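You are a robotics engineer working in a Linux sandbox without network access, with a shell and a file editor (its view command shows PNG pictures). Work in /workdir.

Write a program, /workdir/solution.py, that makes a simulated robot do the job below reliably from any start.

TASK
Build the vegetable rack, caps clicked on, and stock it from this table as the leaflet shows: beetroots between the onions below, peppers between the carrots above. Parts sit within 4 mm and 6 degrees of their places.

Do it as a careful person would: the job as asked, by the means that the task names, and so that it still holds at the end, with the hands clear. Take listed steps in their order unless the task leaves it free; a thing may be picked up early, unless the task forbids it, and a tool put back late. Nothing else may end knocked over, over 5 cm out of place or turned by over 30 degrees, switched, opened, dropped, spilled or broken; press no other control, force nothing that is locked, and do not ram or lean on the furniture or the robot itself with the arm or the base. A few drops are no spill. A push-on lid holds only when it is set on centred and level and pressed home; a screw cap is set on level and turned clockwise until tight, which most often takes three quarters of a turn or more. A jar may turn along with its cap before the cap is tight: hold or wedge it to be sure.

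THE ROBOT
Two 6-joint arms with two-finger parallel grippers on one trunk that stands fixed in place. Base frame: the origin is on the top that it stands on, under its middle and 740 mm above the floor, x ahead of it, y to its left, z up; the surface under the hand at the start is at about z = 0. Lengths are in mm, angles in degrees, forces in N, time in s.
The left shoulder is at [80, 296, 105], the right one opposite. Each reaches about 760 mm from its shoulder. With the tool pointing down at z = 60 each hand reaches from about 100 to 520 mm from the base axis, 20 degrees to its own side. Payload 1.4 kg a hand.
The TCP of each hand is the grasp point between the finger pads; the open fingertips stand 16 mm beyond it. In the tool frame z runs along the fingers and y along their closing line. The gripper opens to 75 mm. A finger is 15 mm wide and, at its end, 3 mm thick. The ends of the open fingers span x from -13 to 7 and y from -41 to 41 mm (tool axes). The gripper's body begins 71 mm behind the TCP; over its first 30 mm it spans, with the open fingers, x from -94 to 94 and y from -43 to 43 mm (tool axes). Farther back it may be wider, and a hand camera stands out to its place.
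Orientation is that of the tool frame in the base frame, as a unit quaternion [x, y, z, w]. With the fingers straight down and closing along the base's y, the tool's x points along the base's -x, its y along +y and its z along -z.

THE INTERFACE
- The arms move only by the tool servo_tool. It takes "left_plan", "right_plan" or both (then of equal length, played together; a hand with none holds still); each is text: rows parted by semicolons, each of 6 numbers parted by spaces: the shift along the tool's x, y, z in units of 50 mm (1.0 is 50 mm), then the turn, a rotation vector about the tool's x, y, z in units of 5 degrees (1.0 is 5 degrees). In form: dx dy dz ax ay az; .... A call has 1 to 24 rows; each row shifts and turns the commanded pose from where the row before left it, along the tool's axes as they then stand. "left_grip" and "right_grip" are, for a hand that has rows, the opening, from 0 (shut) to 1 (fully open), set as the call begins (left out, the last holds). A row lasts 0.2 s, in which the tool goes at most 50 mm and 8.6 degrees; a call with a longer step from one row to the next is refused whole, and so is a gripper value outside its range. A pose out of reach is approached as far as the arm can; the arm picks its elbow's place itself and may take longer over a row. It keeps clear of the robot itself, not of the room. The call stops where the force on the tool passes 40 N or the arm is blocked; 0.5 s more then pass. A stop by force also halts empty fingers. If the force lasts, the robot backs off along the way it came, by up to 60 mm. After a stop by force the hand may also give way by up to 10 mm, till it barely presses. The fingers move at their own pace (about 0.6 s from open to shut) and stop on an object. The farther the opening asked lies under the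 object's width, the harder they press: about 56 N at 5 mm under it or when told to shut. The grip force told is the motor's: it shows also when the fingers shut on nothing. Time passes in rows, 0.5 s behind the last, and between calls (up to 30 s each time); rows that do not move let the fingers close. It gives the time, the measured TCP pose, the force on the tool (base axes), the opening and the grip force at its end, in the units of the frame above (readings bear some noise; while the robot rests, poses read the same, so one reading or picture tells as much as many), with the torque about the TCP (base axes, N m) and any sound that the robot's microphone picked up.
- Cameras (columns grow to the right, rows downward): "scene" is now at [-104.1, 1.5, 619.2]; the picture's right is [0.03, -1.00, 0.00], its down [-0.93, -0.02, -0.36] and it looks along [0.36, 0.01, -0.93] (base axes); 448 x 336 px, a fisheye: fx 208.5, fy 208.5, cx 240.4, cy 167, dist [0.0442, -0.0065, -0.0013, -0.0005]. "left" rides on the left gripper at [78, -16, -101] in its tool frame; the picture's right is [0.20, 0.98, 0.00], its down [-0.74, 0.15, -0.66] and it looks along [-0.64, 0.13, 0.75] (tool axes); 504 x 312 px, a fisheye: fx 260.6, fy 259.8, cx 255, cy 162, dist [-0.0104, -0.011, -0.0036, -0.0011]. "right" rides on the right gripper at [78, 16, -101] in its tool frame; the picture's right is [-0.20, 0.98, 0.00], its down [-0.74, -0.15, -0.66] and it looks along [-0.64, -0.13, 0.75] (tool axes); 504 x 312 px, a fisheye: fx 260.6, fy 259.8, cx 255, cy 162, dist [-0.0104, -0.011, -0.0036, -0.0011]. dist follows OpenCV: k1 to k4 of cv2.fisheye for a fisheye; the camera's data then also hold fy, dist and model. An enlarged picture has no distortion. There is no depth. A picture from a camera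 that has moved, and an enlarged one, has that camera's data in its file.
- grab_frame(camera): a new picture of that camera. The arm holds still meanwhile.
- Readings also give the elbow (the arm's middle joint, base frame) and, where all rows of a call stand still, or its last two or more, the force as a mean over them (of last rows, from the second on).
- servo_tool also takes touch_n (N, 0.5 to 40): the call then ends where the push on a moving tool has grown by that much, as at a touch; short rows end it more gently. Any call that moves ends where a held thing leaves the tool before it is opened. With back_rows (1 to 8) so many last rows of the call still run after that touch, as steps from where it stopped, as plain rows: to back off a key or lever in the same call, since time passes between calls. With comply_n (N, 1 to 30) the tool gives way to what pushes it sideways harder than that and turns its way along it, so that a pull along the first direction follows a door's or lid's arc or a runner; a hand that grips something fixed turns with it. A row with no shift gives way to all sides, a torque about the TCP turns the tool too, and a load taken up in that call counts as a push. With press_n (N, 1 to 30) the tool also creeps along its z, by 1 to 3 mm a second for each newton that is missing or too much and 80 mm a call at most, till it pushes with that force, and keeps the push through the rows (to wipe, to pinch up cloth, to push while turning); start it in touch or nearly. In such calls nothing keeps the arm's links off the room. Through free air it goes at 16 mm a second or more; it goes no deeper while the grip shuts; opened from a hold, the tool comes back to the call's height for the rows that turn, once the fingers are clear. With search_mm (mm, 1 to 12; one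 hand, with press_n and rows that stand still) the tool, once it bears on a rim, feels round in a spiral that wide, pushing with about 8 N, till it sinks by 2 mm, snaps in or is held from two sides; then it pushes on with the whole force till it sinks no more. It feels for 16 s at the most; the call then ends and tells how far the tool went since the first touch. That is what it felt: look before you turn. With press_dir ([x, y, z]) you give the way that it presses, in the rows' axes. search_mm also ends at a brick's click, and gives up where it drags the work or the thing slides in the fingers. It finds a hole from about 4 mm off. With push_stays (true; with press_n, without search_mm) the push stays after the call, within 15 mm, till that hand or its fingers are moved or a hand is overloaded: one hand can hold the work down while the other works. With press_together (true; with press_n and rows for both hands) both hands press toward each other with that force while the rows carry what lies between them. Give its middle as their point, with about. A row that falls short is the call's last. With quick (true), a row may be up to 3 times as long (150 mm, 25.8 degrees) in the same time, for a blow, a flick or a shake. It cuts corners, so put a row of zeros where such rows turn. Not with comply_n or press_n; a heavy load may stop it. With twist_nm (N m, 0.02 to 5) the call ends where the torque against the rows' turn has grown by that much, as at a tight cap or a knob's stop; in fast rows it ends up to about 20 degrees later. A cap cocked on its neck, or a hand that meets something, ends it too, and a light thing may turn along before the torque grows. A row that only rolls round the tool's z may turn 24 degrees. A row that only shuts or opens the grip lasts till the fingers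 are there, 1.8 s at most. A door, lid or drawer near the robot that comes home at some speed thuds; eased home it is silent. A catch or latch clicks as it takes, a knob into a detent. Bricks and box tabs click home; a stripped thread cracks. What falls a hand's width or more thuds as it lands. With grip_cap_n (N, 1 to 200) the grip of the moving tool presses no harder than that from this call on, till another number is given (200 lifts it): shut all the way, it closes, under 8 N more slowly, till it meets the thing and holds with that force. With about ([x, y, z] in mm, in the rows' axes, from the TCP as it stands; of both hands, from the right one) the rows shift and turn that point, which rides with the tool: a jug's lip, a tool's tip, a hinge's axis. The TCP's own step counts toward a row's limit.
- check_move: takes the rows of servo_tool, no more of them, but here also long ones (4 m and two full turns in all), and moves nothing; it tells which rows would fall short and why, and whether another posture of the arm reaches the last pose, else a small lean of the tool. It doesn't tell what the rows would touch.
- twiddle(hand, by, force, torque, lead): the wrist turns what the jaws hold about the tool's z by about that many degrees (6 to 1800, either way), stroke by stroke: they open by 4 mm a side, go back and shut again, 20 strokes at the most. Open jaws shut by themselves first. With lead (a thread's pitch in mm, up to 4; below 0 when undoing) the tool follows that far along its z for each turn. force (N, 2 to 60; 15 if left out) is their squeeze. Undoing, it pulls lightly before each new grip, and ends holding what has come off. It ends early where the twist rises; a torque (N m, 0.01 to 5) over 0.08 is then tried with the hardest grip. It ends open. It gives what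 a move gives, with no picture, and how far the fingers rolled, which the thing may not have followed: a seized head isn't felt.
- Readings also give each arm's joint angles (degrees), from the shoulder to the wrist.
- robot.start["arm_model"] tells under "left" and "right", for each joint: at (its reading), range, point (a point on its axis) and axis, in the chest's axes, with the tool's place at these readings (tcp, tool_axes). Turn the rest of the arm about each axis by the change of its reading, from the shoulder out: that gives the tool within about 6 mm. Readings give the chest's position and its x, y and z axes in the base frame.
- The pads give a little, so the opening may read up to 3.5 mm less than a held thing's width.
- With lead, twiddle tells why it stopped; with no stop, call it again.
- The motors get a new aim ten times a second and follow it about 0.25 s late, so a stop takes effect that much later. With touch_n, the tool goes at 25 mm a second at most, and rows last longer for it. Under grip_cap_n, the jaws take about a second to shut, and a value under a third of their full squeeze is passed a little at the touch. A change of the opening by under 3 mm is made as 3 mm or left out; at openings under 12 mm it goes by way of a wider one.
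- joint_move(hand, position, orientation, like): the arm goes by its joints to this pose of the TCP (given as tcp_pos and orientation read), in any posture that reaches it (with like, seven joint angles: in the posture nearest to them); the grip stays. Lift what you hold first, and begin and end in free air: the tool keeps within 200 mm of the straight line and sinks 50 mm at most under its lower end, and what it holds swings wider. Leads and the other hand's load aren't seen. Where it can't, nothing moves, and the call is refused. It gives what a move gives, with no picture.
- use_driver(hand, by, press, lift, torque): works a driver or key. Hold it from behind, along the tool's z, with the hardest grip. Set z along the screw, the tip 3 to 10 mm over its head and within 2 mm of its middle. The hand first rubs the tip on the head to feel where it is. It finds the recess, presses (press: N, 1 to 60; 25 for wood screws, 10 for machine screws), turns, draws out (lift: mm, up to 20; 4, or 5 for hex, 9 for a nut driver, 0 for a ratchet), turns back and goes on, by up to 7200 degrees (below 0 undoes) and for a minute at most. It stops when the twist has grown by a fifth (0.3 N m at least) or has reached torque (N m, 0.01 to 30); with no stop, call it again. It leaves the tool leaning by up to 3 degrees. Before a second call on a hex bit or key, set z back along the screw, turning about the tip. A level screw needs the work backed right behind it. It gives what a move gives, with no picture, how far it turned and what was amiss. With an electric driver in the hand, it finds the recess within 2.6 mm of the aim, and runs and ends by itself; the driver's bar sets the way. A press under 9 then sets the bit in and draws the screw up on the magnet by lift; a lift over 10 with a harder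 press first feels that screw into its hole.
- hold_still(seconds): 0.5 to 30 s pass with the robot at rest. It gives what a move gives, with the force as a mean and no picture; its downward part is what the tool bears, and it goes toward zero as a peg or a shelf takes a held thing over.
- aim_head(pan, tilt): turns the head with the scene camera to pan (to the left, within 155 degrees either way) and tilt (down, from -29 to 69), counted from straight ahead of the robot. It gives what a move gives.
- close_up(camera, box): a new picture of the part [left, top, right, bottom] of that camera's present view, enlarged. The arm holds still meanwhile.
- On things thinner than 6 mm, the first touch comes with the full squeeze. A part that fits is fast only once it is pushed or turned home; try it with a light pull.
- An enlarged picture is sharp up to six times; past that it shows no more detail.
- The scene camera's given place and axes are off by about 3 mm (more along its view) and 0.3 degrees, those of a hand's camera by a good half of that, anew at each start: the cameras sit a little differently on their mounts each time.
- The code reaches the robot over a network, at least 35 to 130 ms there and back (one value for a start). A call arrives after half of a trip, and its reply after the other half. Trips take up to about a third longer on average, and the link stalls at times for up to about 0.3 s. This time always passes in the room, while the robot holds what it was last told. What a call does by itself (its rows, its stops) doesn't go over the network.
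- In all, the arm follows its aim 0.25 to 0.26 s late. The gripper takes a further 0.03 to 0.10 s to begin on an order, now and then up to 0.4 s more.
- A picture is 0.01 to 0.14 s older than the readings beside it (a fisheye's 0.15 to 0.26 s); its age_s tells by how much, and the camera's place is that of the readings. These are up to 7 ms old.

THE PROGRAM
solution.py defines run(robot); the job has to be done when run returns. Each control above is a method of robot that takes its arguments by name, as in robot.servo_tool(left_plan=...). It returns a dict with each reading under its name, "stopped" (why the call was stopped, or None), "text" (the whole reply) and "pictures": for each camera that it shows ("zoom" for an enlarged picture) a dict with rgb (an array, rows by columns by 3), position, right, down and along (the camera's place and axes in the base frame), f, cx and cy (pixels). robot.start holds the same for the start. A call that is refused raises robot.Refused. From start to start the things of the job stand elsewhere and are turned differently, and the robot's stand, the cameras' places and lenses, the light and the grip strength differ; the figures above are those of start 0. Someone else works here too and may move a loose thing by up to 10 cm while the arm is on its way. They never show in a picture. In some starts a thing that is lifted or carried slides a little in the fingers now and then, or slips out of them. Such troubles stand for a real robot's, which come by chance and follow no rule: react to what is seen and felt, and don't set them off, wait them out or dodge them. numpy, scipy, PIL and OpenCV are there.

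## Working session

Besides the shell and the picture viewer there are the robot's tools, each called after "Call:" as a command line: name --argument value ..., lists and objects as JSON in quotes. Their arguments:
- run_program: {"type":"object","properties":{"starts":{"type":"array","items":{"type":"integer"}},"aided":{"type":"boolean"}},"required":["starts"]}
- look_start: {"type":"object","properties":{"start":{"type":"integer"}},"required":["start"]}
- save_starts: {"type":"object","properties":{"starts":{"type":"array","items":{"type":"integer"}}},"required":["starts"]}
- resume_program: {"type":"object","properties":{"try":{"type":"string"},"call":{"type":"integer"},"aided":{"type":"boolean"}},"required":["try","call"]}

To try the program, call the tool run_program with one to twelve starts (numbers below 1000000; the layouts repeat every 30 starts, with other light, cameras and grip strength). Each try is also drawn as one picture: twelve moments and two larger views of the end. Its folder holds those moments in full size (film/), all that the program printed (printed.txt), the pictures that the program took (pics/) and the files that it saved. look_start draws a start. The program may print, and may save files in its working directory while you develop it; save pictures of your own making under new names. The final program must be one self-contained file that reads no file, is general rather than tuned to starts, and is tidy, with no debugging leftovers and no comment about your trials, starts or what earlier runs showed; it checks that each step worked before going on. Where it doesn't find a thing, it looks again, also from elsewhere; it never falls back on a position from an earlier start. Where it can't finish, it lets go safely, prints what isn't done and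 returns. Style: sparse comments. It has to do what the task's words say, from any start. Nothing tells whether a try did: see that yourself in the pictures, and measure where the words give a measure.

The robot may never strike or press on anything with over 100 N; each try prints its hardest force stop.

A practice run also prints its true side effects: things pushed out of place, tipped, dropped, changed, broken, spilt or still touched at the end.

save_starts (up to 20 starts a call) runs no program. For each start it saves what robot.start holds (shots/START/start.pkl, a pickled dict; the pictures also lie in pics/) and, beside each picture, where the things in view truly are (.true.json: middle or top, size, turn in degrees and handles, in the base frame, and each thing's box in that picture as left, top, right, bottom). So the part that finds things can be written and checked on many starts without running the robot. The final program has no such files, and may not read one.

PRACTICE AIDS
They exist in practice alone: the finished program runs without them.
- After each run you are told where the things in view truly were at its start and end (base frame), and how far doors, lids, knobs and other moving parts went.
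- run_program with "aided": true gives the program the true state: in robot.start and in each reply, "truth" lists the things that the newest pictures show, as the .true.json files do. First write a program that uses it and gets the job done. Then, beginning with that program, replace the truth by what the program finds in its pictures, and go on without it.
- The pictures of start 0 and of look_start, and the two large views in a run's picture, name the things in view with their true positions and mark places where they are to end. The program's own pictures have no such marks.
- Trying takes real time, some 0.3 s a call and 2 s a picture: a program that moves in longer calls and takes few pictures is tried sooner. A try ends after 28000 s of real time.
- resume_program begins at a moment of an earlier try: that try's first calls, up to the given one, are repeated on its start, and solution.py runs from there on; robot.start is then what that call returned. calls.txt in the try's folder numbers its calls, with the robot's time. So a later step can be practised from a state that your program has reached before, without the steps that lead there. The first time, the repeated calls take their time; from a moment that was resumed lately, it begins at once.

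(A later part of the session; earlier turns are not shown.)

```bash
cd /workdir && cat src/p4_plan.py
```

```text
# ---------------------------------------------------------------- planning

WEIGHTS = {"onion": 0.7, "beetroot": 0.6, "pepper": 0.6, "carrot": 0.6, "cap": 0.0, "post": 0.3, "yellow": 1.5}


def solid(pose, half=(0, 0, 0), radius=0.0):
    """A box with rounded edges; it may be as thin as a rod or a ball."""
    return pose, half, radius


def rod(a, b, radius):
    axis = np.subtract(b, a)
    pose = shift(*np.add(a, b) / 2) @ turn("z", np.degrees(np.arctan2(axis[1], axis[0])))
    return solid(pose @ turn("y", np.degrees(np.arctan2(norm(axis[:2]), axis[2]))), (0, 0, norm(axis) / 2), radius)


def basket_solids(lug_foot):
    a, b, _ = basket_wall(31, 1)
    solids = [solid(shift(z=1.5), (a - 4, b - 4, 1.5))]
    for side in range(4):
        along, out = (b, a) if side % 2 else (a, b)
        solids.append(solid(turn("z", 90 * side) @ shift(0, out, 31) @ turn("x", -5.65), (along - 4, 0, 29), 2.2))
    for x, y in LUGS:
        solids.append(solid(shift(x, y, (lug_foot + RIM) / 2), (8, 8, (RIM - lug_foot) / 2 - 4), 4))
        solids.append(solid(shift(np.sign(x) * (a - 3), np.sign(y) * (b - 3), 31), (0, 0, 26), 5))
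    return solids


SOLIDS = {
    "green": basket_solids(0),
    "yellow": basket_solids(RING_FOOT),
    "holder": [solid(shift(z=18), (117, 22, 18)), solid(shift(z=3), (120, 32, 3))],
    "tray": [solid(shift(z=2), (150, 126, 2))] + [solid(turn("z", 90 * side) @ shift(0, out, 8), (along, 3, 4), 4)
                                                 for side, (along, out) in enumerate(((152, 130), (130, 152)) * 2)],
    "post": [rod((0, 0, 7), (0, 0, SHOULDER - 5), 7.5), rod((0, 0, SHOULDER), (0, 0, POST_LENGTH - 4), 4.8)],
    "cap": [solid(shift(z=9), (5, 5, 3), 6)],
    "onion": [solid(shift(), radius=26), rod((0, 0, 0), (0, 0, 27), 6)],
    "beetroot": [solid(shift(), radius=24)],
    "pepper": [rod((0, 0, -12), (0, 0, 6), 26), rod((0, 0, 0), (0, 0, 35), 6)],
    "carrot": [rod((0, 0, -10), (0, 0, 60), 15), rod((0, 0, -65), (0, 0, -10), 9)],
}
LOADS = {
    "yellow": np.vstack([balls(9, span(100, 25), span(66, 22), [9]), balls(13, LUGS[::2, 0], LUGS[:2, 1], [53]),
                         np.insert(rounded_loop(110, 75, 14, 55)[::2], 3, 9, axis=1)]),
    "post": bead_line((0, 0, 7), (0, 0, POST_LENGTH - 6), 8, 14),
    "cap": balls(12, [0], [0], [10]),
    "onion": balls(26, [0], [0], [0]),
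    "beetroot": balls(24, [0], [0], [0]),
    "pepper": balls(26, [0], [0], (-12, 10)),
    "carrot": np.c_[np.zeros((7, 2)), np.linspace(-65, 60, 7), np.linspace(8, 16, 7)],
}


class Thing:
    """A thing of the job, or a slot for one. If it has a base, it rides on that."""

    def __init__(self, kind, local=None, base=None, score=1.0):
        self.kind, self.local, self.base, self.score = kind, local, base, score
        self.tries = 0

    @property
    def pose(self):
        return self.local if self.base is None else self.base.pose @ self.local

    @pose.setter
    def pose(self, pose):
        self.local = pose if self.base is None else inv(self.base.pose) @ pose

    @property
    def place(self):
        return self.pose[:3, 3]

    @property
    def points(self):
        return apply(self.pose, SHAPES[self.kind].points)

    def rest_on(self, base):
        pose, self.base = self.pose, base
        self.pose = pose

    def solids(self):
        return [(self.pose @ pose, half, radius) for pose, half, radius in SOLIDS[self.kind]]


class Space:
    """What an arm has to keep clear of, and from where the head watches."""

    def __init__(self, solids, eye=None):
        self.eye = eye
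        poses, halves, radii = zip(*solids)
        back = inv(np.array(poses)).astype(np.float32)
        self.axes, self.origins = back[:, :3, :3].transpose(2, 1, 0).reshape(3, -1), back[:, :3, 3].T
        self.halves, self.radii = np.array(halves, np.float32).T, np.array(radii, np.float32)

    def gaps(self, centres, radii):
        """Least gap from each set of balls to each solid."""
        result = []
        for part in np.array_split(centres.astype(np.float32), len(centres) // 40 + 1):
            local = (part.reshape(-1, 3) @ self.axes).reshape(part.shape + (len(self.radii),))
            beyond = np.abs(local + self.origins) - self.halves
            gap = np.sqrt((np.maximum(beyond, 0) ** 2).sum(2)) + np.minimum(beyond.max(2), 0)
            result.append((gap - np.float32(radii)[:, None]).min(1) - self.radii)
        return np.vstack(result)

    def sight_gap(self, eyes, points):
        share = np.linspace(0.02, 1, 50)[:, None]
        lines = points[..., None, :] + share * (eyes - points)[..., None, :]
        return self.gaps(lines.reshape(-1, len(share), 3), np.zeros(len(share))).min(1)


def sweep(arm, angles, opening, load=None):
    """Centres and radii of the balls of an arm and its load, and the gap between its own parts."""
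    groups = arm.body(angles, opening)
    if load is not None:
        groups.append((apply(arm.pose_at(angles), load[:, :3]), load[:, 3]))
    near, near_radii = (np.concatenate(part, axis) for part, axis in zip(zip(*groups[:3]), (1, 0)))
    far, far_radii = (np.concatenate(part, axis) for part, axis in zip(zip(groups[7], *groups[10:]), (1, 0)))
    own = norm(far[:, :, None] - near[:, None], axis=-1) - far_radii[:, None] - near_radii
    centres, radii = (np.concatenate(part, axis) for part, axis in zip(zip(*groups), (1, 0)))
    foot = norm(centres[:, len(near_radii):] - arm.foot[:3, 3] - (0, 0, 70), axis=-1) - radii[len(near_radii):] - 75
    return centres, radii, np.minimum(own.min((1, 2)), foot.min(1))


def load_of(kind, grip):
    return np.c_[apply(grip, LOADS[kind][:, :3]), LOADS[kind][:, 3]]


def clearance(arm, space, angles, opening, load=None):
    centres, radii, own = sweep(arm, angles, opening, load)
    return np.minimum(space.gaps(centres, radii).min(1), own + 10)


def strain(arm, space, poses, opening, costs, weight=1.0, ample=14.0):
    """Adds to costs what speaks against each tool pose: joints near their ends and narrow gaps."""
    costs = np.array(costs, float)
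    live = np.flatnonzero(np.isfinite(costs))
    angles = arm.angles_for(poses[live])
    leeway = arm.leeway(angles)
    wrist = chain(arm.side, np.nan_to_num(angles))[2]
    good = (leeway > 2.5) & (norm(wrist[:, :2, 3], axis=1) > 70) & (angles[:, 2] > 25)
    costs[live[~good]] = np.inf
    live, angles = live[good], angles[good]
    if len(live):
        centres, radii, own = sweep(arm, angles, opening)
        gaps = np.c_[space.gaps(centres, radii), own + 10]
        awkward = 2 * ramp(leeway[good], 10, 2) ** 2 + 0.3 * ((angles[:, 4] - 90) / 45) ** 2
        awkward += 2 * ramp(distance(poses[live], arm.foot), 480, 750) ** 2
        narrow = 4 * (np.maximum(1 - gaps / ample, 0) ** 4).sum(1)
        costs[live] += np.where(gaps.min(1) < 0.3, np.inf, weight * (awkward + narrow))
    return costs


def screening(arm, eye, tools, opening, points):
    """For each tool pose, the share of its points that the arm hides from the eye."""
    centres, radii, _ = sweep(arm, arm.angles_for(tools), opening)
    rays = unit(points - eye)
    along = np.minimum((centres - eye) @ np.swapaxes(rays, 1, 2), norm(points - eye, axis=-1)[:, None])
    gaps = norm((centres - eye)[:, :, None] - along[..., None] * rays[:, None], axis=-1) - radii[:, None]
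    return ramp(gaps.min(1), 9, 0).mean(1)


def route(arm, space, goal, opening, load, rng):
    """Joint waypoints from where the arm is to goal, or None."""
    start = arm.angles
    ends = np.array([start, goal])
    end_gaps = clearance(arm, space, ends, opening, load)
    end_centres = sweep(arm, ends, opening, load)[0]

    def clear(angles, margin):
        centres = sweep(arm, angles, opening, load)[0]
        away = norm(centres[:, None] - end_centres, axis=-1).max(-1)
        needed = np.minimum(margin, (end_gaps - 1.5 + 0.12 * away).min(1))
        wrist = chain(arm.side, angles)[2]
        outward = wrist[:, 0, 3] * np.cos(np.radians(angles[:, 0])) - arm.side * wrist[:, 1, 3] * np.sin(
            np.radians(angles[:, 0]))
        return (clearance(arm, space, angles, opening, load) >= needed) & (outward > 45)

    def length(a, b):
        return norm((a - b) * (7, 7, 6, 4, 3, 2), axis=-1)

    for margin, count, scatter in ((30, 200, 1.0), (18, 400, 1.3), (9, 700, 1.8)):
        share = np.clip(rng.uniform(-0.4, 1.4, (count, 1)), 0, 1)
        noise = rng.normal(size=(count, 6)) * (10, 16, 18, 8, 6, 10) * scatter * rng.uniform(0.2, 1, (count, 1))
        noise[:, 3] -= noise[:, 1] + noise[:, 2] + np.abs(noise[:, 3])
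        lifts = arm.pose_at(ends)[:, None] + shift(z=np.array([25, 50, 90, 140])) - np.eye(4)
        nodes = np.vstack([arm.angles_for(lifts).reshape(-1, 6), start + share * (goal - start) + noise, PARK])
        nodes[:, 3] = np.minimum(nodes[:, 3], HIGH[3] - 6)
        nodes = nodes[arm.leeway(nodes) > 3]
        nodes = np.vstack([ends, nodes[clear(nodes, margin)]])
        lengths = length(nodes[:, None], nodes)
        weights, checked = lengths + lengths ** 2 / 3000 + 60, set()
        for _ in range(250):
            before = dijkstra(weights, indices=1, return_predecessors=True)[1]
            path = [0]
            while path[-1] > -1 and path[-1] != 1:
                path.append(before[path[-1]])
            if path[-1] != 1:
                break
            for a, b in zip(path, path[1:]):
                if (a, b) not in checked:
                    between = np.linspace(nodes[a], nodes[b], int(lengths[a, b] / 12) + 3)[1:-1]
                    fine = clear(between, margin)
                    if not fine.all():
                        weights[a, b] = weights[b, a] = 0
                        close = length(nodes, between[~fine][0]) < 40
                        weights[close] *= 1.15
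                        break
                    checked.add((a, b))
            else:
                return nodes[path[1:]]
    return None


class Handling:
    """How a kind of thing is held: tool poses in its own frame with their costs, openings and squeeze.

    The loaded hand comes and goes straight up and down, by lift where it takes the thing and by drop at its place.
    """

    def __init__(self, grips, costs, width, wide, loose, squeeze, lift, drop, turns=np.arange(0, 360, 10)):
        self.grips, self.costs, self.turns = grips, costs, turn("z", turns)
        self.width, self.wide, self.loose, self.squeeze = width, wide, loose, squeeze
        self.lift, self.drop = lift, drop


def round_handling(width, height, leans):
    pitch, lean = grid(np.arange(40, 141, 10), leans).T
    grips = shift(z=height) @ facing(0, pitch, lean) @ shift(1, 0, -6)
    costs = ((pitch - 85) / 35) ** 2 + (lean / 22) ** 2
    return Handling(grips, costs, width, WIDEST, width + 9, 22, 45, 45)


def post_handling():
    pitch = np.r_[np.arange(15, 86, 5), np.arange(95, 166, 10)]
    height = np.maximum(POST_LENGTH - 48 / np.sin(np.radians(pitch)), 105)
    costs = ((pitch - 70) / 40) ** 2
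    return Handling(shift(z=height) @ facing(0, pitch) @ shift(2, 0, -2), costs, 15, 42, 30, 200, 45, 64)


def cap_handling():
    pitch = np.arange(40, 141, 5)
    tip = 16 * np.sin(np.radians(pitch)) + np.where(pitch < 90, 7, -6) * np.cos(np.radians(pitch))
    back = (tip + 2.5 - 11) / np.sin(np.radians(pitch))
    grips = shift(z=11) @ facing(0, pitch) @ shift(z=-back)
    return Handling(grips, ((pitch - 90) / 28) ** 2, 22, 42, 32, 200, 40, 26)


def carrot_handling():
    pitch, bearing, along, lean = grid(np.arange(45, 136, 7.5), (0, 180), (-40, -20, 0, 20, 40), (-17, 0, 17)).T
    grips = turn("y", -86) @ shift(along, 0, 1 + along / 20) @ turn("x", lean) @ facing(bearing, pitch) @ shift(1, 0, -10)
    return Handling(grips, ((pitch - 85) / 35) ** 2 + ((along - 15) / 50) ** 2, 27, 46, 34, 22, 45, 45, (0,))


def nudge_handling():
    """The straight edges of both fingers against a carrot's side, their tips just off the floor."""
    pitch, side = grid(np.arange(50, 91, 5), (-1, 1)).T
    depth = 16 - (9 + 13.5 * np.cos(np.radians(pitch))) / np.sin(np.radians(pitch))
    grips = turn("y", -86) @ shift(x=12) @ facing(-93.6 * side, pitch) @ shift(-20.5, 0, -depth)
    return Handling(grips, ((pitch - 85) / 35) ** 2, 68, 68, 68, 0, 60, 60, (0,))


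def basket_handling():
    pitch, flip, along, side = grid(np.arange(40, 141, 5), (0, 180), (-25, -12, 0, 12, 25), (0, 90, 180, 270)).T
    short = side % 180 > 0
    wall = turn("z", side) @ shift(0, np.where(short, *basket_wall(50, 0.7)[:2]), 50) @ turn("x", -5.65)
    grips = wall @ shift(x=along) @ facing(flip, pitch)
    return Handling(grips, ((pitch - 90) / 35) ** 2 + (along / 18) ** 2 + short, 3, 34, 22, 200, 40, 42, (0,))


HANDLING = {
    "onion": round_handling(51, 0, (-30, -15, 0, 15, 30)),
    "beetroot": round_handling(46, 0, (-30, -15, 0, 15, 30)),
    "pepper": round_handling(52, 4, (0,)),
    "carrot": carrot_handling(),
    "nudge": nudge_handling(),
    "cap": cap_handling(),
    "post": post_handling(),
    "yellow": basket_handling(),
}
# Points of the fitted parts that the head should see as they go home.
WATCHED = {"post": grid([0], [0], (-14, 0, 40, 80)), "cap": grid([0], [0], (-12, 2)), "yellow": np.c_[LUGS, [RIM] * 4]}


def fits_between(kind, opening):
    width = HANDLING[kind].width
    return abs(opening - width) < 0.2 * width + 3


class Visit:
    """The hand at a thing: the thing's pose, the tool's pose on it, and where the empty hand waits."""

    def __init__(self, pose, tool, hover, cost):
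        self.pose, self.tool, self.hover, self.cost = pose, tool, hover, cost


def visits(arm, space, kind, poses, grips, opening, rise, costs, watched=None):
    """For each grip the best visit to a thing that is at one of the poses; costs go by grip and pose."""
    handling = HANDLING[kind]
    costs = np.repeat(np.broadcast_to(costs, (len(grips), len(poses))), len(handling.turns))
    poses = (poses[:, None] @ handling.turns).reshape(-1, 4, 4)
    tools = (poses @ grips[:, None]).reshape(-1, 4, 4)
    costs = np.where(arm.leeway(arm.angles_for(shift(z=rise) @ tools)) > 2.5, costs, np.inf)
    costs = strain(arm, space, tools, opening, costs)
    live = np.flatnonzero(np.isfinite(costs))
    if watched is not None and len(live):
        points = apply(shift(z=rise) @ poses[live % len(poses)], watched)
        costs[live] += 2.5 * screening(arm, space.eye, shift(z=rise) @ tools[live], opening, points)
    table = costs.reshape(len(grips), -1)
    table[table > np.sort(table)[:, :6].max(1, keepdims=True)] = np.inf
    for share in (0.5, 1):
        costs = strain(arm, space, shift(z=share * rise) @ tools, handling.width, costs, weight=0.3)
    ways = [tools @ shift(z=-65), shift(z=65) @ tools, shift(z=40) @ tools @ shift(z=-35)]
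    options = np.array([costs + extra for extra in (0, 0.3, 0.15)])
    for k, way in enumerate(ways):
        for share in (0.3, 0.6, 1):
            options[k] = strain(arm, space, tools + share * (way - tools), opening, options[k], weight=0.2)
    best = options.min(0).reshape(len(grips), -1).argmin(1)
    result = []
    for k, index in enumerate(best):
        n = k * len(poses) + index
        way = options[:, n].argmin()
        result.append(Visit(poses[index], tools[n], ways[way][n], options[way, n]))
    return result


def picks(arm, space, thing):
    handling = HANDLING[thing.kind]
    return visits(arm, space, thing.kind, thing.pose[None], handling.grips, handling.wide, handling.lift,
                  handling.costs[:, None])


def places(arm, space, kind, goals, grips, costs):
    handling = HANDLING[kind]
    return visits(arm, space, kind, goals, grips, handling.loose, handling.drop, costs, WATCHED.get(kind))
```

```bash
cd /workdir && cat src/p5_table.py
```

```text
# ------------------------------------------------------------------- table

HEAD = {"pan": -6, "tilt": 56}
TABLE_AREA = ((0, 700), (-900, 660))
TRAY_FLOOR, SEAT = 4.0, 12.0
FLAT = np.diag([4, 4, 0.15, 0.03, 0.03, 2.0]) ** 2
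VEGETABLES = ("onion", "beetroot", "carrot", "pepper")

# The leaflet, step by step: what goes where in which basket.
LEAFLET = [
    ("onion", "green", [shift(x, y, FLOOR + 25) for x, y in grid((-73, 73), (-34, 34))]),
    ("beetroot", "green", [shift(0, y, FLOOR + 23) for y in (-34, 34)]),
    ("post", "green", [shift(x, y, SEAT) for x, y in LUGS]),
    ("yellow", "green", [shift(z=SEAT + SHOULDER - RING_FOOT)]),
    ("cap", "yellow", [shift(x, y, RIM) for x, y in LUGS]),
    ("carrot", "yellow", [shift(0, y, FLOOR + 13.5) @ turn("y", 90) for y in (-50, 50)]),
    ("pepper", "yellow", [shift(x, 0, FLOOR + 38) for x in (-44, 44)]),
]
COUNTS = {kind: len(poses) for kind, _, poses in LEAFLET}
SEATED = {"post": (0.7, 0.7, 12, 0.5, 0.5, 0.01), "yellow": (2, 2, 2, 0.7, 0.7, 1), "cap": (1.5, 1.5, 3, 2, 2, 0.01)}


def freedom(thing):
    """The covariance of how a resting thing may lie off its known pose."""
    if thing.base is not None and thing.kind in SEATED:
        return np.diag(SEATED[thing.kind]) ** 2
    if thing.kind in ("green", "yellow", "holder"):
        return FLAT
    if thing.kind == "post" and tilt(thing.pose) < 45:
        return np.diag([3, 3, 2.5, 0.3, 0.3, 0.01]) ** 2
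    return np.diag([5, 5, 0.4, 0.3, 0.3, 4 if abs(thing.pose[2, 2]) < 0.7 else 0.01]) ** 2


def misfit(thing, slot):
    """How far a thing is from a slot, as a share of what is allowed."""
    local = inv(slot.pose) @ thing.pose
    lean = abs(np.degrees(np.arcsin(local[1, 2]))) if thing.kind == "carrot" else tilt(local)
    ball = thing.kind in ("onion", "beetroot")
    return max(norm(local[:3, 3] * (1, 1, 0.5 if thing.kind in SEATED else 1)) / 4, 0 if ball else lean / 6)


class Table:
    """What is known to be on the table, and the head's camera that watches it."""

    def __init__(self, robot, arms):
        self.robot, self.arms = robot, arms
        self.correction, self.doubt = None, np.diag([0.25, 0.25, 0.25, 0.02, 0.02, 0.02]) ** 2
        self.green, self.yellow, self.holder = Thing("green"), Thing("yellow"), Thing("holder")
        self.tray = self.overview = None
        self.parts, self.room = [self.yellow], []
        baskets = {"green": self.green, "yellow": self.yellow}
        self.slots = [Thing(kind, pose, baskets[basket]) for kind, basket, poses in LEAFLET for pose in poses]

    @property
    def things(self):
        held = [arm.held for arm in self.arms]
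        return [thing for thing in (self.green, self.holder, *self.parts) if thing not in held]

    @property
    def stacked(self):
        return self.yellow.base is not None

    def loose(self, kind):
        return [thing for thing in self.things if thing.kind == kind and thing.base is None]

    def missing(self, kind):
        return COUNTS[kind] - sum(thing.kind == kind for thing in self.parts)

    def open_slots(self, kind=None):
        filled = [thing.base for thing in self.parts]
        return [slot for slot in self.slots if slot not in filled and kind in (None, slot.kind)]

    def forget(self, thing):
        thing.rest_on(None)
        if thing in self.parts[1:]:
            self.parts.remove(thing)

    def space(self, arm, *ignored):
        solids = [part for thing in self.things if thing not in ignored for part in thing.solids()]
        other = self.arms[arm is self.arms[0]]
        for centres, radii in other.body(PARK, 0)[:8]:
            solids.append(rod(centres[0], centres[-1], radii.max() + 25))
        return Space(self.room + solids + [solid(other.foot, (35, 100, 20), 5), rod(
            other.foot[:3, 3], other.foot[:3, 3] + (0, 0, 160), 60)], self.overview.eye)

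    def floor_at(self, place):
        for thing, half, floor in ((self.green, (110, 75), FLOOR), (self.yellow, (110, 75), FLOOR),
                                   (self.tray, (150, 125), TRAY_FLOOR)):
            if thing is not None and (np.abs(apply(inv(thing.pose), [place])[0, :2]) < half).all():
                return floor
        return 0.0

    def free_spots(self, thing):
        """Slots on the bare table or tray where a thing could wait."""
        if thing.kind not in RESTS:
            return []
        space = Space(self.room[1:-1] + [part for other in self.things if other is not thing for part in other.solids()])
        spots, load = [], LOADS[thing.kind]
        headings = (0, 90, 180, 270) if tilt(RESTS[thing.kind][0][0]) > 45 else (0,)
        for x, y, angle in grid(np.arange(160, 540, 60), np.arange(-750, self.holder.place[1], 60), headings):
            floor = self.floor_at((x, y, 0))
            spot = Thing(thing.kind, shift(x, y, floor) @ turn("z", angle) @ RESTS[thing.kind][0][0])
            if floor != FLOOR and space.gaps(apply(spot.pose, load[:, :3])[None], load[:, 3]).min() > 30:
                spots.append(spot)
        return spots

    @contextlib.contextmanager
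    def imagined(self, kind):
        """For a while, the table as it will be when the turn of a kind of things comes."""
        before = [(thing, thing.base, thing.local) for thing in self.parts]
        for slot in self.open_slots():
            if slot.kind == kind:
                break
            for thing in self.loose(slot.kind)[:1]:
                thing.base, thing.local = slot, np.eye(4)
        yield
        for thing, base, local in before:
            thing.base, thing.local = base, local

    # Pictures

    def look(self, points=None, margin=8):
        """A picture from the head, enlarged round points if there are any."""
        if points is None:
            picture = self.robot.grab_frame(camera="scene")["pictures"]["scene"]
        else:
            picture = self.robot.close_up(camera="scene", box=self.overview.box(points, margin))["pictures"]["zoom"]
        pose = camera_pose(picture)
        shot = Shot(picture, pose if self.correction is None else self.correction @ pose, self.doubt)
        shot = shot.without([hull for arm in self.arms for hull in arm.hulls(3)])
        if points is None:
            self.overview = shot
        return shot

    def view_of(self, shot, thing):
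        """The picture without what stands in front of a thing."""
        points = thing.points
        far, low = np.percentile(norm((points - shot.eye)[:, :2], axis=1), 90), points[:, 2].min()
        parts = [apply(arm.pose @ arm.grip, SHAPES[arm.held.kind].points) for arm in self.arms
                 if arm.held not in (None, thing)]
        for other in self.things:
            if other is thing:
                continue
            hulls = [other.points]
            if other.kind in LUG_HULLS:
                hulls = apply(other.pose, LUG_HULLS[other.kind])
                eye, middle = apply(inv(other.pose), [shot.eye, points.mean(0)])
                parts += [apply(other.pose, hull) for normal, offset, hull in SCREENS
                          if low < other.place[2] + RIM - 5
                          and ((eye @ normal > offset) != (middle @ normal > offset) or middle[2] < 0)]
            parts += [hull for hull in hulls
                      if hull[:, 2].max() > low + 4 and norm((hull.mean(0) - shot.eye)[:2]) < far]
        return shot.tinted(self.green.points).without(parts)

    def track(self, shot, thing, cover=None):
        """Moves a thing to where the picture shows it: True if it does, None if the place is hidden."""
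        shot, shape = self.view_of(shot, thing), SHAPES[thing.kind]
        pose, _, matched = shot.locate(shape, thing.pose, freedom(thing) if cover is None else cover)
        if matched > 0.45:
            thing.pose = pose
            return True
        return False if shot.seen_share(shape, thing.pose) > 0.4 else None

    def watch(self, thing):
        return self.track(self.look(thing.points), thing)

    # The survey

    def find_part(self, kind, size, cover, floors=(0,)):
        """Pose and covariance of a basket or the holder, wherever it stands."""
        shape, frames = SHAPES[kind], []
        for floor in floors:
            plan = self.overview.plan(shape.colour, floor + 0.55 * shape.points[:, 2].max(), TABLE_AREA, 4)
            frames += [(*frame_of(patch), floor) for patch in patches(*plan, 3)]
        frames.sort(key=lambda frame: abs(frame[1] - size[0]) + 2 * abs(frame[2] - size[1]))
        for frame, _, _, floor in frames[:3]:
            pose = levelled(frame, floor)
            shot = self.look(apply(pose, shape.points), 14)
            steps = grid(span(30, 3), span(30, 3), [0], [0], [0], span(12, 1.5))
            start, _ = shot.search(shape, pose, stepped(pose, steps), (3, 7))
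            pose, left, matched = shot.fit(shape, start, cover)
            if matched > 0.45:
                return pose, left
        raise Setback(f"the {kind} part is not to be seen")

    def level_camera(self):
        """Corrects the head camera's pose so that the baskets lie flat on the table."""
        loose = np.diag([8, 8, 8, 1, 1, 3.0]) ** 2
        found = [self.find_part(kind, (290, 190), loose) for kind in ("green", "yellow")]
        camera = self.overview.pose
        info, pull = np.diag(np.repeat([4.0, 0.3], 3) ** -2), np.zeros(6)
        for pose, cover in found:
            rates = slopes(lambda step: stepped(camera, step) @ inv(camera) @ pose, np.zeros(6))[2:5]
            weight = inv(cover[2:5, 2:5] + np.diag([0.2, 0.08, 0.08]) ** 2)
            info += rates.T @ weight @ rates
            pull += rates.T @ weight @ step_between(pose, levelled(pose, 0))[2:5]
        self.correction = stepped(camera, np.linalg.solve(info, pull)) @ inv(camera)
        self.overview.pose = self.correction @ camera
        self.green.pose, self.yellow.pose = (levelled(self.correction @ pose, 0) for pose, _ in found)
        self.holder.pose = self.find_part("holder", (250, 75), FLAT)[0]

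    def find_baskets(self):
        def move(basket, pose):
            flip = abs(step_between(basket.pose, pose)[5]) > 90
            basket.pose = pose @ turn("z", 180 * flip)

        if self.watch(self.green) is False:
            move(self.green, self.find_part("green", (290, 190), FLAT)[0])
        if self.yellow in self.things and not self.watch(self.yellow):
            slot = next(slot for slot in self.slots if slot.kind == "yellow")
            pose = self.find_part("yellow", (290, 190), FLAT, (0, slot.place[2]))[0]
            self.yellow.rest_on(slot if distance(pose, slot.pose) < 6 else None)
            if self.stacked:
                self.yellow.local = np.eye(4)
            move(self.yellow, pose)

    def find_tray(self):
        frames = [frame_of(patch) for patch in patches(*self.overview.plan("wood", 8, ((0, 560), (-950, 300)), 4), 9)]
        frames = [frame for frame in frames if abs(frame[1] - 320) < 70 and abs(frame[2] - 272) < 60]
        if frames:
            self.tray = Thing("tray", levelled(frames[0][0], 0))

    def find_room(self):
        """The walls, the leaflet that leans at the back, and what stands beyond the holder."""
        warmth, points = self.overview.plan("warmth", 0, ((400, 900), (-750, 500)), 5)
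        x, y = points[..., 0], points[..., 1]
        limit = 0.4 * np.percentile(warmth[(abs(x - 640) < 40) & (y > -100)], 30) + 0.6 * np.median(warmth[x > 800])
        ends = np.where((cv2.medianBlur(warmth.astype(np.float32), 3) < limit) & (x < 780), x, 0).max(0)
        wall = np.percentile(ends[y[0] > -100], 75)
        covered = np.convolve(ends < wall - 90, np.ones(30) / 30, "valid") > 0.95
        edge = np.flatnonzero(covered)[-1] + 29 if covered.any() else 29
        foot = np.percentile(ends[max(edge - 60, 0):edge - 2], 70)
        side = min(thing.place[1] for thing in self.things) - 80
        self.room = [
            solid(shift(z=-50), (2000, 2000, 50)), rod((0, 0, 0), (-170, 0, 600), 55),
            solid(shift(wall + 100), (105, 2000, 2000)), solid(shift(y=side - 100), (2000, 100, 2000)),
            solid(shift(foot, y[0, edge] - 215) @ turn("y", 30) @ shift(20, 0, 150), (20, 225, 150)),
            solid(shift(400, self.holder.place[1] + 245, 40), (280, 200, 40))]
        if self.tray is not None:
            self.room += self.tray.solids()[::-1]

    @property
    def area(self):
        return (0, 600), (TABLE_AREA[1][0], self.holder.place[1] + 120)

    def spot(self, shot, area):
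        """The loose things that a picture shows, wherever they rest."""
        shot, found = shot.tinted(self.green.points), []
        levels = [(shot.without([self.yellow.points] * self.stacked), 2, area)]
        if self.stacked:
            levels.append((shot, self.yellow.place[2] + FLOOR, np.add.outer(self.yellow.place[:2], (-140, 140))))
        for (view, floor, region), kind in itertools.product(levels, RESTS):
            for pose, score in detect(view, kind, floor, region):
                if kind in ("onion", "beetroot") and purple_kind(view, pose) != kind:
                    continue
                ray, below = pose[:3, 3] - shot.eye, self.floor_at(pose[:3, 3])
                if floor == 2:
                    found.append(Thing(kind, shift(*ray * (below - 2) / ray[2]) @ pose, score=score))
                elif below == FLOOR:
                    found.append(Thing(kind, pose, score=score))
        return found

    def notice(self, shot, centre):
        """Improves the poses of the loose things near centre that a picture from a hand shows better."""
        for seen in self.spot(shot, np.add.outer(centre[:2], (-140, 140))):
            for thing in self.loose(seen.kind):
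                if distance(thing.pose, seen.pose) < 35 and seen.score > thing.score - 0.1:
                    thing.pose, thing.score = seen.pose, seen.score

    def admit(self, found):
        """Takes in the likeliest of the things found, as many as the job has."""
        for thing in sorted(found, key=lambda thing: -thing.score):
            apart = all(distance(thing.pose, other.pose) > (18 if "cap" in (thing.kind, other.kind) else 28)
                        for other in self.parts[1:])
            if apart and thing.score > 0.5 and self.missing(thing.kind):
                self.parts.append(thing)
                for slot in self.open_slots(thing.kind):
                    if misfit(thing, slot) < (0.6 if thing.kind in VEGETABLES else 1):
                        thing.rest_on(slot)

    def find_loose(self):
        overview = self.overview.tinted(self.green.points)
        marks = [patch.mean(0) for colour in ("purple", "pepper", "orange", "red")
                 for patch in patches(*overview.plan(colour, 15, self.area, 2.5))]
        marks, found = np.array(marks).reshape(-1, 3), []
        while len(marks):
            pixels = self.overview.pixels(marks)
            near = (np.abs(pixels[:, None] - pixels) < 42).all(-1)
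            group = near[near.sum(1).argmax()]
            found += self.spot(self.look(marks[group], 24), self.area)
            marks = marks[~group]
        return found

    def find_posts(self):
        """The posts that stand in the holder or in the sockets."""
        found = []
        for poses in ([self.holder.pose @ shift(x, 0, HOLDER_FLOOR) for x in HOLDER_PLACES],
                      [slot.pose for slot in self.open_slots("post") if slot.tries]):
            posts = [Thing("post", pose) for pose in poses]
            if posts:
                shot = self.look(np.vstack([post.points for post in posts]))
                for post in posts:
                    steps = grid(span(3, 1), span(3, 1), *[[0]] * 4)
                    post.score = shot.search(SHAPES["post"], post.pose, stepped(post.pose, steps))[1]
                found += posts
        return found

    def hidden(self, thing):
        """Whether the head is unable to see the place of a thing."""
        return bool(self.view_of(self.overview, thing).seen_share(SHAPES[thing.kind], thing.pose) < 0.6)

    def survey(self):
        """Finds everything anew that the head can see; the arms have to be out of the way."""
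        self.look()
        if self.correction is None:
            self.level_camera()
        self.find_baskets()
        if self.open_slots("post") and self.watch(self.holder) is False:
            self.holder.pose = self.find_part("holder", (250, 75), FLAT)[0]
        unseen = []
        for thing in self.things[2:]:
            if thing is self.yellow:
                continue
            if thing.base is None:
                unseen += [thing] * self.hidden(thing)
                self.forget(thing)
            elif thing.kind != "cap" and (thing.base.base is self.yellow or not self.stacked):
                limit = 0.9 if thing.kind in VEGETABLES and thing.base.tries < 3 else 1.5
                if self.watch(thing) is False or misfit(thing, thing.base) > limit:
                    self.forget(thing)
        if not self.room:
            self.find_tray()
        self.admit(self.find_loose() + (self.find_posts() if self.missing("post") else []))
        self.admit(unseen)
        if not self.room:
            self.find_room()
```

```bash
cd /workdir && cat src/p6_job.py
```

```text
# --------------------------------------------------------------------- job

# Parts that are fitted: how far above its seat each engages, the depths that it is lowered by, and what to look at.
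FITS = {
    "post": (RIM - SEAT, (8, 16, 28, 42), grid([0], [0], (-10, POST_LENGTH))),
    "yellow": (POST_LENGTH - SHOULDER, (10, 20, 32), grid((-140, 140), (-85, 85), (0, RIM))),
    "cap": (POST_LENGTH - SHOULDER - RIM + RING_FOOT, (9,), grid([0], [0], (-30, 30))),
}
LATE = ("cap", "carrot", "pepper")
EASY, SETBACKS, STEPS = 9.0, 20, 150


class Transfer:
    """A way for an arm to carry a thing to a slot."""

    def __init__(self, thing, slot, arm=None, pick=None, place=None):
        self.thing, self.slot, self.arm, self.pick, self.place = thing, slot, arm, pick, place
        self.cost, self.grip = np.inf if place is None else place.cost, None


def cheapest(options):
    return min(options, key=lambda option: option.cost)


class Job:
    def __init__(self, robot):
        self.robot = robot
        self.arms = [Arm(robot, "left"), Arm(robot, "right")]
        self.table = Table(robot, self.arms)
        self.rng = np.random.default_rng(0)
        self.plan = None
        self.hunted = self.cleared = False
        self.stage, self.flips = None, (0, 180)

    # Getting about

    def unfold(self):
        for arm in self.arms:
            tool = shift(*arm.pose[:3, 3] + (0, 0, 140)) @ facing(0, 50)
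            arm.slide(tool, 30)
            arm.anchor()
            arm.swing(PARK)
        self.robot.aim_head(**HEAD)

    def travel(self, arm, angles, opening=None):
        self.park(self.arms[arm is self.arms[0]])
        width = max(arm.opening, opening or 0)
        load = load_of(arm.held.kind, arm.grip) if arm.held else None
        waypoints = route(arm, self.table.space(arm), angles, width, load, self.rng)
        if waypoints is None:
            raise Setback("no free way")
        for waypoint in waypoints:
            arm.refuge = arm.angles
            arm.swing(waypoint, 32 if arm.held else 45, opening=opening)
        arm.refuge = None

    def park(self, arm):
        if np.abs(arm.angles - PARK).max() > 6:
            self.travel(arm, PARK)

    def recover(self):
        """Backs out of whatever the hands were at, and surveys the table."""
        for arm in self.arms:
            if arm.held and not fits_between(arm.held.kind, arm.opening):
                self.table.forget(arm.held)
                arm.held = None
            if not arm.held and arm.reply[arm.name + "_grasp_force"] > 5:
                arm.fingers(arm.opening + 12)
            refuge, arm.refuge = arm.refuge, None
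            if refuge is not None:
                arm.swing(refuge, 14)
            if arm.adrift:
                arm.anchor()
        for arm in self.arms:
            self.park(arm)
        self.table.survey()
        self.hunted = False

    # Looking with the hands

    def sight(self, arm, basket):
        """Looks at a basket from the head and from the hand, to learn where the arm truly is."""
        watched = self.table.watch(basket)
        shot, shape, matched = self.table.view_of(arm.look(), basket), SHAPES[basket.kind], 0
        if shot.seen_share(shape, basket.pose) > 0.2 and watched is not False:
            cover = carried(shot.doubt, shot.pose, basket.pose)
            shot.doubt = np.zeros((6, 6))
            start, _, _ = shot.locate(shape, basket.pose, cover)
            pose, cover, matched = shot.fit(shape, start, np.diag([30, 30, 30, 9, 9, 9.0]) ** 2, reaches=(3, 2, 2))
        if matched > 0.5:
            camera = basket.pose @ inv(pose) @ shot.pose
            arm.learn(arm.raw, camera, carried(cover + np.diag([0.3, 0.3, 0.1, 0.03, 0.03, 0.1]) ** 2, pose, camera))
        elif watched is False:
            raise Setback(f"the {basket.kind} basket is not where it was")

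    def viewpoints(self, arm, target, count):
        """Joint angles from which the hand's camera looks toward a point, with room to spare."""
        bearing, pitch, lean, reach, down = self.rng.uniform(
            (-60, 25, -25, 190, -12), (60, 100, 25, 300, 12), (count, 5)).T
        radial = target - arm.foot[:3, 3]
        cameras = facing(np.degrees(np.arctan2(radial[1], radial[0])) + bearing, pitch, lean) @ arm.mount
        cameras[:, :3, 3] = target - reach[:, None] * (cameras @ turn("x", down))[:, :3, 2]
        angles = arm.angles_for(cameras @ inv(arm.mount))
        angles = angles[(arm.leeway(angles) > 8) & (angles[:, 2] > 30) & (np.abs(angles[:, 4] - 90) < 45)]
        if len(angles):
            margin = 60 if not arm.views else 35 if len(arm.views) < 3 else 20
            angles = angles[clearance(arm, self.table.space(arm), angles, WIDEST) > margin]
        return angles

    def calibrate(self, arm):
        baskets = [self.table.yellow, self.table.green]
        while len(arm.views) < 6 and arm.outings < 12:
            arm.outings += 1
            options = []
            for basket in baskets:
                for angles in self.viewpoints(arm, basket.place + (0, 0, 30), 400)[:40]:
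                    rates, noise = arm.camera_slopes(arm.raw_for(angles))
                    gain = np.linalg.slogdet(noise + np.diag([1, 1, 1, 0.2, 0.2, 0.2]) ** 2
                                             + rates @ arm.error_cover @ rates.T)[1]
                    way = norm(angles - arm.angles)
                    options.append((gain - way / 150 - 3 * (way < 20), angles, basket))
            if options:
                _, angles, basket = max(options, key=lambda option: option[0])
                self.travel(arm, angles)
                self.sight(arm, basket)

    @property
    def ready_arms(self):
        return [arm for arm in self.arms if len(arm.views) >= 3]

    def hunt(self):
        """Looks for missing things with the hands' cameras, first where the head can't see."""
        table, self.hunted = self.table, True
        points = grid(np.arange(100, 600, 40), np.arange(-800, table.holder.place[1] + 100, 40), [16])
        space = table.space(self.arms[0])
        points = points[space.gaps(points[:, None], [0]).min(1) > 0]
        worth = np.array([1 + 20 * table.hidden(Thing("cap", shift(*point[:2]))) for point in points], float)
        for _ in range(10):
            if not any(map(table.missing, COUNTS)):
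                return
            options = []
            for arm, target in itertools.product(self.ready_arms, self.rng.choice(points, 8, p=worth / worth.sum())):
                for angles in self.viewpoints(arm, target, 100)[:3]:
                    arm.lens.pose = arm.camera_at(arm.raw_for(angles), arm.errors)
                    seen = arm.lens.shows(arm.lens.pixels(points), 25) & (norm(points - arm.lens.eye, axis=1) < 400)
                    seen[seen] = space.sight_gap(arm.lens.eye, points[seen]) > 0
                    options.append((worth[seen].sum(), arm, angles, seen))
            if options:
                _, arm, angles, seen = max(options, key=lambda option: option[0])
                self.travel(arm, angles, WIDEST)
                table.admit(table.spot(arm.look(), table.area))
                worth[seen] *= 0.1

    # Choosing

    def goals(self, slot):
        """The poses that a thing may be given at a slot, and what speaks against each."""
        if slot.kind == "yellow":
            return slot.pose @ turn("z", np.array([0, 180])), 0
        if slot.kind != "carrot" or slot.base is None:
            return slot.pose[None], 0
        flips = [180 * (thing.local[2, 2] < 0) for thing in self.table.things if thing.kind == "carrot" and thing.base]
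        flip, short = grid(flips or self.flips, (0, 12, 20, 28, 38)).T
        inward = shift(y=-np.sign(slot.local[1, 3]) * short)
        return slot.pose @ inward @ turn("x", flip) @ turn("y", -4), 5 * (short > 0) + short / 20

    def transfers(self, thing, slots, start=None):
        """For each slot, the best way to carry a thing there from where it is or from start."""
        options = [[Transfer(thing, slot)] for slot in slots]
        for arm in self.ready_arms:
            space = self.table.space(arm, thing)
            starts = picks(arm, space, start or thing)
            costs = np.array([[pick.cost] for pick in starts])
            for slot, ways in zip(slots, options):
                goals, extras = self.goals(slot)
                ends = places(arm, space, thing.kind, goals, HANDLING[thing.kind].grips, costs + extras)
                ways += [Transfer(thing, slot, arm, pick, place) for pick, place in zip(starts, ends)]
        return [cheapest(ways) for ways in options]

    def pairings(self, slots):
        """The best way to share out the loose things among slots, as one transfer for each."""
        ways = [self.transfers(thing, slots) for thing in self.table.loose(slots[0].kind)]
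        costs = np.reshape([min(way.cost, 25) for row in ways for way in row], (-1, len(slots)))
        return [ways[row][column] for row, column in zip(*linear_sum_assignment(costs))]

    def detour(self, thing, slot):
        """The best transfer of a thing to a free spot from which it can go on to the slot."""
        spots = self.table.free_spots(thing)
        ways = sorted(self.transfers(thing, [spots[k] for k in self.rng.permutation(len(spots))[:40]]),
                      key=lambda way: way.cost)
        with self.table.imagined(slot.kind):
            for way in ways:
                if np.isfinite(way.cost):
                    way.cost += self.transfers(thing, [slot], way.slot)[0].cost
        return cheapest(ways + [Transfer(thing, None)])

    def clearing(self):
        """A transfer that saves a thing from being walled in by the rack, or turns it round, if one is needed."""
        for kind in LATE:
            options = []
            with self.table.imagined(kind):
                for flip in self.flips[:2 if kind == "carrot" else 1]:
                    either, self.flips = self.flips, (flip,)
                    ways, self.flips = self.pairings(self.table.open_slots(kind)), either
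                    options.append((sum(min(way.cost, 25) for way in ways), flip, ways))
            _, flip, ways = min(options)
            if kind == "carrot":
                self.flips = (flip,)
            for direct in ways:
                way = self.detour(direct.thing, direct.slot) if direct.cost > EASY else direct
                if way.cost < direct.cost - 1:
                    return way
        self.cleared = True
        return None

    def choose(self, slots):
        """The next transfer. Where parts get in each other's way, the hardest of the slots goes first."""
        kind = slots[0].kind
        things = self.table.loose(kind)
        if not things:
            raise Setback(f"a {kind} is not to be found")
        ways = self.pairings(slots) if kind in LATE else [
            cheapest(ways) for ways in zip(*(self.transfers(thing, slots) for thing in things))]
        way = max(ways, key=lambda way: way.cost)
        if kind in LATE and (kind != "carrot" or way.cost > 2 * EASY):
            way = cheapest(ways)
        if way.cost > 2 * EASY:
            way = cheapest([way] + [self.detour(thing, way.slot) for thing in things[:2]])
        if not np.isfinite(way.cost):
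            raise Setback(f"no way to move a {kind}")
        return way

    # Taking

    def recheck(self, arm, thing):
        """Finds a thing again with the hand that hovers over it."""
        shot = arm.look(thing.points if thing.kind == "cap" else None, 80)
        self.table.notice(shot, thing.place)
        if not self.table.track(shot, thing) and not self.table.watch(thing):
            self.table.forget(thing)
            raise Setback(f"the {thing.kind} is not where it was")

    def take(self, plan):
        arm, thing, pick, handling = plan.arm, plan.thing, plan.pick, HANDLING[plan.thing.kind]
        grip, planned = inv(pick.tool) @ pick.pose, thing.pose
        self.travel(arm, arm.angles_for(pick.hover), handling.wide)
        self.recheck(arm, thing)
        if norm(step_between(planned, thing.pose)) > 12:
            return
        pose = thing.pose @ inv(planned) @ pick.pose
        tool = pose @ inv(grip)
        arm.refuge = arm.angles
        arm.slide(stepped(tool, 0.35 * step_between(pick.tool, pick.hover)))
        arm.slide(tool, 8)
        arm.settle(tool, within=1.5)
        arm.fingers(0, grip_cap_n=handling.squeeze)
        if not fits_between(thing.kind, arm.opening):
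            raise Setback(f"the fingers missed the {thing.kind}")
        arm.held, arm.grip, self.plan = thing, inv(arm.pose) @ pose, plan
        arm.grip[1, 3] = grip[1, 3]
        plan.grip = arm.grip
        raised = shift(z=handling.lift) @ arm.pose
        arm.refuge = arm.angles_for(raised)
        arm.slide(raised, 12)

    # Placing

    def check_grip(self, arm, shot):
        """Measures how the held thing sits in the fingers; returns the doubt that is left, in the world."""
        tool, shot = arm.pose, copy.copy(shot)
        pose = tool @ self.plan.grip
        shot.doubt = np.diag([0.5, 0.5, 0.5, 0.08, 0.08, 0.08]) ** 2
        cover = carried(spread(tool, (3, 0.7, 3, 1, 2.5, 1)), tool, pose)
        fitted, left, matched = shot.locate(SHAPES[arm.held.kind], pose, cover)
        if matched > 0.45:
            pose, cover = fitted, left
        arm.grip = inv(tool) @ pose
        return cover

    def gauge(self, arm, basket):
        """Finds where the held part is, next to a basket, from the hand and the head; returns the doubt."""
        thing, shot = arm.held, arm.look()
        cover = self.check_grip(arm, shot)
        view, pose = self.table.view_of(shot, basket), arm.pose @ arm.grip
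        doubt, view.doubt = carried(shot.doubt, shot.pose, basket.pose), np.zeros((6, 6))
        seen, left, matched = view.locate(SHAPES[basket.kind], basket.pose, doubt)
        if matched > 0.5:
            pose, doubt = basket.pose @ inv(seen) @ pose, left
        thing.pose = pose
        cover = cover + carried(doubt, basket.pose, pose) + np.diag([0.4, 0.4, 0.4, 0.1, 0.1, 0.1]) ** 2
        self.table.track(self.table.look(apply(pose, FITS[thing.kind][2])), thing, cover)
        arm.grip = inv(arm.pose) @ thing.pose
        return cover

    def set_down(self, arm, goal):
        self.check_grip(arm, arm.look())
        if arm.held.kind in ("onion", "beetroot"):
            goal = shift(*goal[:3, 3] - (arm.pose @ arm.grip)[:3, 3]) @ arm.pose @ arm.grip
        tool = goal @ inv(arm.grip)
        arm.slide(shift(z=10) @ tool, 10)
        arm.settle(shift(z=10) @ tool)
        arm.slide(shift(z=-1) @ tool, 4)

    def seat(self, arm, basket, local):
        """Lowers the held part into or onto its seat, trying a little to each side if it meets the rim."""
        entry, depths, _ = FITS[arm.held.kind]
        for aside in (0, 0, 2.5, -2.5, 4.5, -4.5):
            for _ in range(4):
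                cover = self.gauge(arm, basket)
                goal = shift(*aside * np.linalg.eigh(cover[:2, :2])[1][:, 1]) @ basket.pose @ local
                over = shift(z=entry + 5) @ goal
                miss = norm(step_between(over, arm.pose @ arm.grip) * (1, 1, 0.3, 0.7, 0.7, 1))
                arm.settle(over @ inv(arm.grip), arm.grip[:3, 3], 0.7)
                if miss < 2:
                    break
            if self.lower(arm, basket, goal):
                return goal
            arm.swing(arm.refuge, 8)
            self.sight(arm, basket)
        raise Setback(f"the {arm.held.kind} doesn't go home")

    def lower(self, arm, basket, goal):
        """Whether the held part goes down to its seat."""
        kind = arm.held.kind
        entry, depths, _ = FITS[kind]
        for depth in depths:
            arm.slide(shift(z=entry - depth) @ goal @ inv(arm.grip), 3)
            reached = goal[2, 3] + entry - (arm.pose @ arm.grip)[2, 3]
            if reached < min(0.55 * depth, 10):
                return False
        if kind == "yellow":
            self.gauge(arm, basket)
            return apply(arm.pose @ arm.grip, np.c_[LUGS, np.zeros(4)])[:, 2].max() < goal[2, 3] + 15
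        return True

    def press(self, arm, goal):
        """Bears down on the held cap until it clicks."""
        tool, arm.clicks = goal @ inv(arm.grip), 0
        for force in (5, 10, 15, 20, 25, 30):
            if not arm.clicks:
                arm.lean(tool, force, goal[:3, 3])
        arm.lean(tool, 0, goal[:3, 3])

    def let_go(self, arm, place):
        thing, handling = arm.held, HANDLING[arm.held.kind]
        thing.pose = arm.pose @ arm.grip
        away = stepped(arm.pose, step_between(place.tool, place.hover))
        arm.held, arm.refuge = None, arm.angles_for(away)
        arm.fingers(arm.opening + handling.loose - handling.width + 1.5)
        arm.slide(away, 12)
        arm.refuge = None

    def destination(self, back=False):
        """Where the held thing can go with the grip that it has: to its slot, another one, or back."""
        arm, thing, pick = self.plan.arm, self.plan.thing, self.plan.pick
        space, grips = self.table.space(arm), (inv(pick.pose) @ pick.tool)[None]
        choices = [[self.plan.slot], self.table.open_slots(thing.kind), [Thing(thing.kind, pick.pose)]]
        for slot in itertools.chain(*choices[2 * back:]):
            goals, extras = self.goals(slot)
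            place = places(arm, space, thing.kind, goals, grips, extras)[0]
            if np.isfinite(place.cost):
                return slot, place
        raise Setback(f"no place for the {thing.kind}")

    def deliver(self, slot, place):
        arm, thing, basket = self.plan.arm, self.plan.thing, slot.base
        local = inv(slot.pose) @ place.pose
        self.travel(arm, arm.angles_for(shift(z=HANDLING[thing.kind].drop) @ place.tool))
        if basket:
            self.sight(arm, basket)
        arm.refuge = arm.angles
        slot.tries += 1
        if thing.kind in FITS and basket:
            goal = self.seat(arm, basket, slot.local @ local)
            if thing.kind == "cap":
                self.press(arm, goal)
        else:
            self.set_down(arm, slot.pose @ local)
        self.let_go(arm, place)
        thing.rest_on(slot if basket else None)
        if thing.kind in FITS and basket:
            thing.local = np.eye(4)
        self.inspect(arm, thing)

    def nudge(self, carrot):
        """Pushes a carrot sideways to its place; tells whether there was a way."""
        handling, slot = HANDLING["nudge"], carrot.base
        goal = slot.pose @ turn("x", 180 * (carrot.local[2, 2] < 0)) @ turn("y", -4)
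        goal = goal @ turn("z", 180 * (goal[2, 0] > 0))
        way = unit(goal[:3, 3] - carrot.place)
        options = [Transfer(carrot, slot)]
        for arm in self.ready_arms:
            space = self.table.space(arm, carrot)
            costs = np.where((goal @ handling.grips)[:, :3, 0] @ way > 0.5, handling.costs, np.inf)[:, None]
            starts = visits(arm, space, "nudge", (shift(*-7 * way) @ carrot.pose)[None], handling.grips, 68, 60, costs)
            ends = places(arm, space, "nudge", goal[None], handling.grips, [[start.cost] for start in starts])
            options += [Transfer(carrot, slot, arm, *pair) for pair in zip(starts, ends)]
        plan = cheapest(options)
        if not np.isfinite(plan.cost):
            return False
        arm = plan.arm
        self.travel(arm, arm.angles_for(shift(z=60) @ plan.pick.tool), 68)
        self.sight(arm, slot.base)
        arm.refuge = arm.angles
        arm.settle(plan.pick.tool)
        arm.slide(plan.place.tool, 2)
        arm.settle(plan.place.tool, within=1.5, tries=2)
        arm.slide(shift(*-8 * way + (0, 0, 4)) @ plan.place.tool, 4)
        arm.swing(arm.refuge, 12)
        arm.refuge, carrot.pose = None, goal
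        self.recheck(arm, carrot)
        return True

    def inspect(self, arm, thing):
        """Makes sure that a thing which was let go lies as it should."""
        slot = thing.base
        if thing.kind in FITS and slot:
            if self.table.watch(thing) is False or misfit(thing, slot) > 1.2:
                self.table.forget(thing)
                raise Setback(f"the {thing.kind} doesn't sit right")
            return
        self.recheck(arm, thing)
        for _ in range(2):
            if thing.kind == "carrot" and slot and abs(thing.local[1, 3]) > 3 > abs(thing.local[2, 3]):
                self.nudge(thing)
        if slot and slot.tries < 3 and misfit(thing, slot) > 0.85:
            thing.rest_on(None)

    # The whole job

    def advance(self):
        if any(arm.held for arm in self.arms):
            return self.deliver(*self.destination())
        for arm in self.arms:
            self.calibrate(arm)
        if not self.hunted and any(map(self.table.missing, COUNTS)):
            self.hunt()
        kind = self.table.open_slots()[0].kind
        if kind != self.stage and kind in ("post", "yellow", "carrot"):
            self.stage = kind
            return self.recover()
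        clearing = kind == "post" and not self.cleared and self.clearing()
        return self.take(clearing or self.choose(self.table.open_slots(kind)))

    def work(self, unsure=True):
        setbacks = 0
        for _ in range(STEPS):
            try:
                if unsure or not self.table.open_slots():
                    self.recover()
                    unsure = False
                if not self.table.open_slots():
                    return
                self.advance()
            except (Setback, self.robot.Refused) as setback:
                print("Looking again:", setback)
                unsure, setbacks = True, setbacks + 1
                if setbacks == SETBACKS:
                    return


def run(robot):
    job = Job(robot)
    job.unfold()
    job.work()
```

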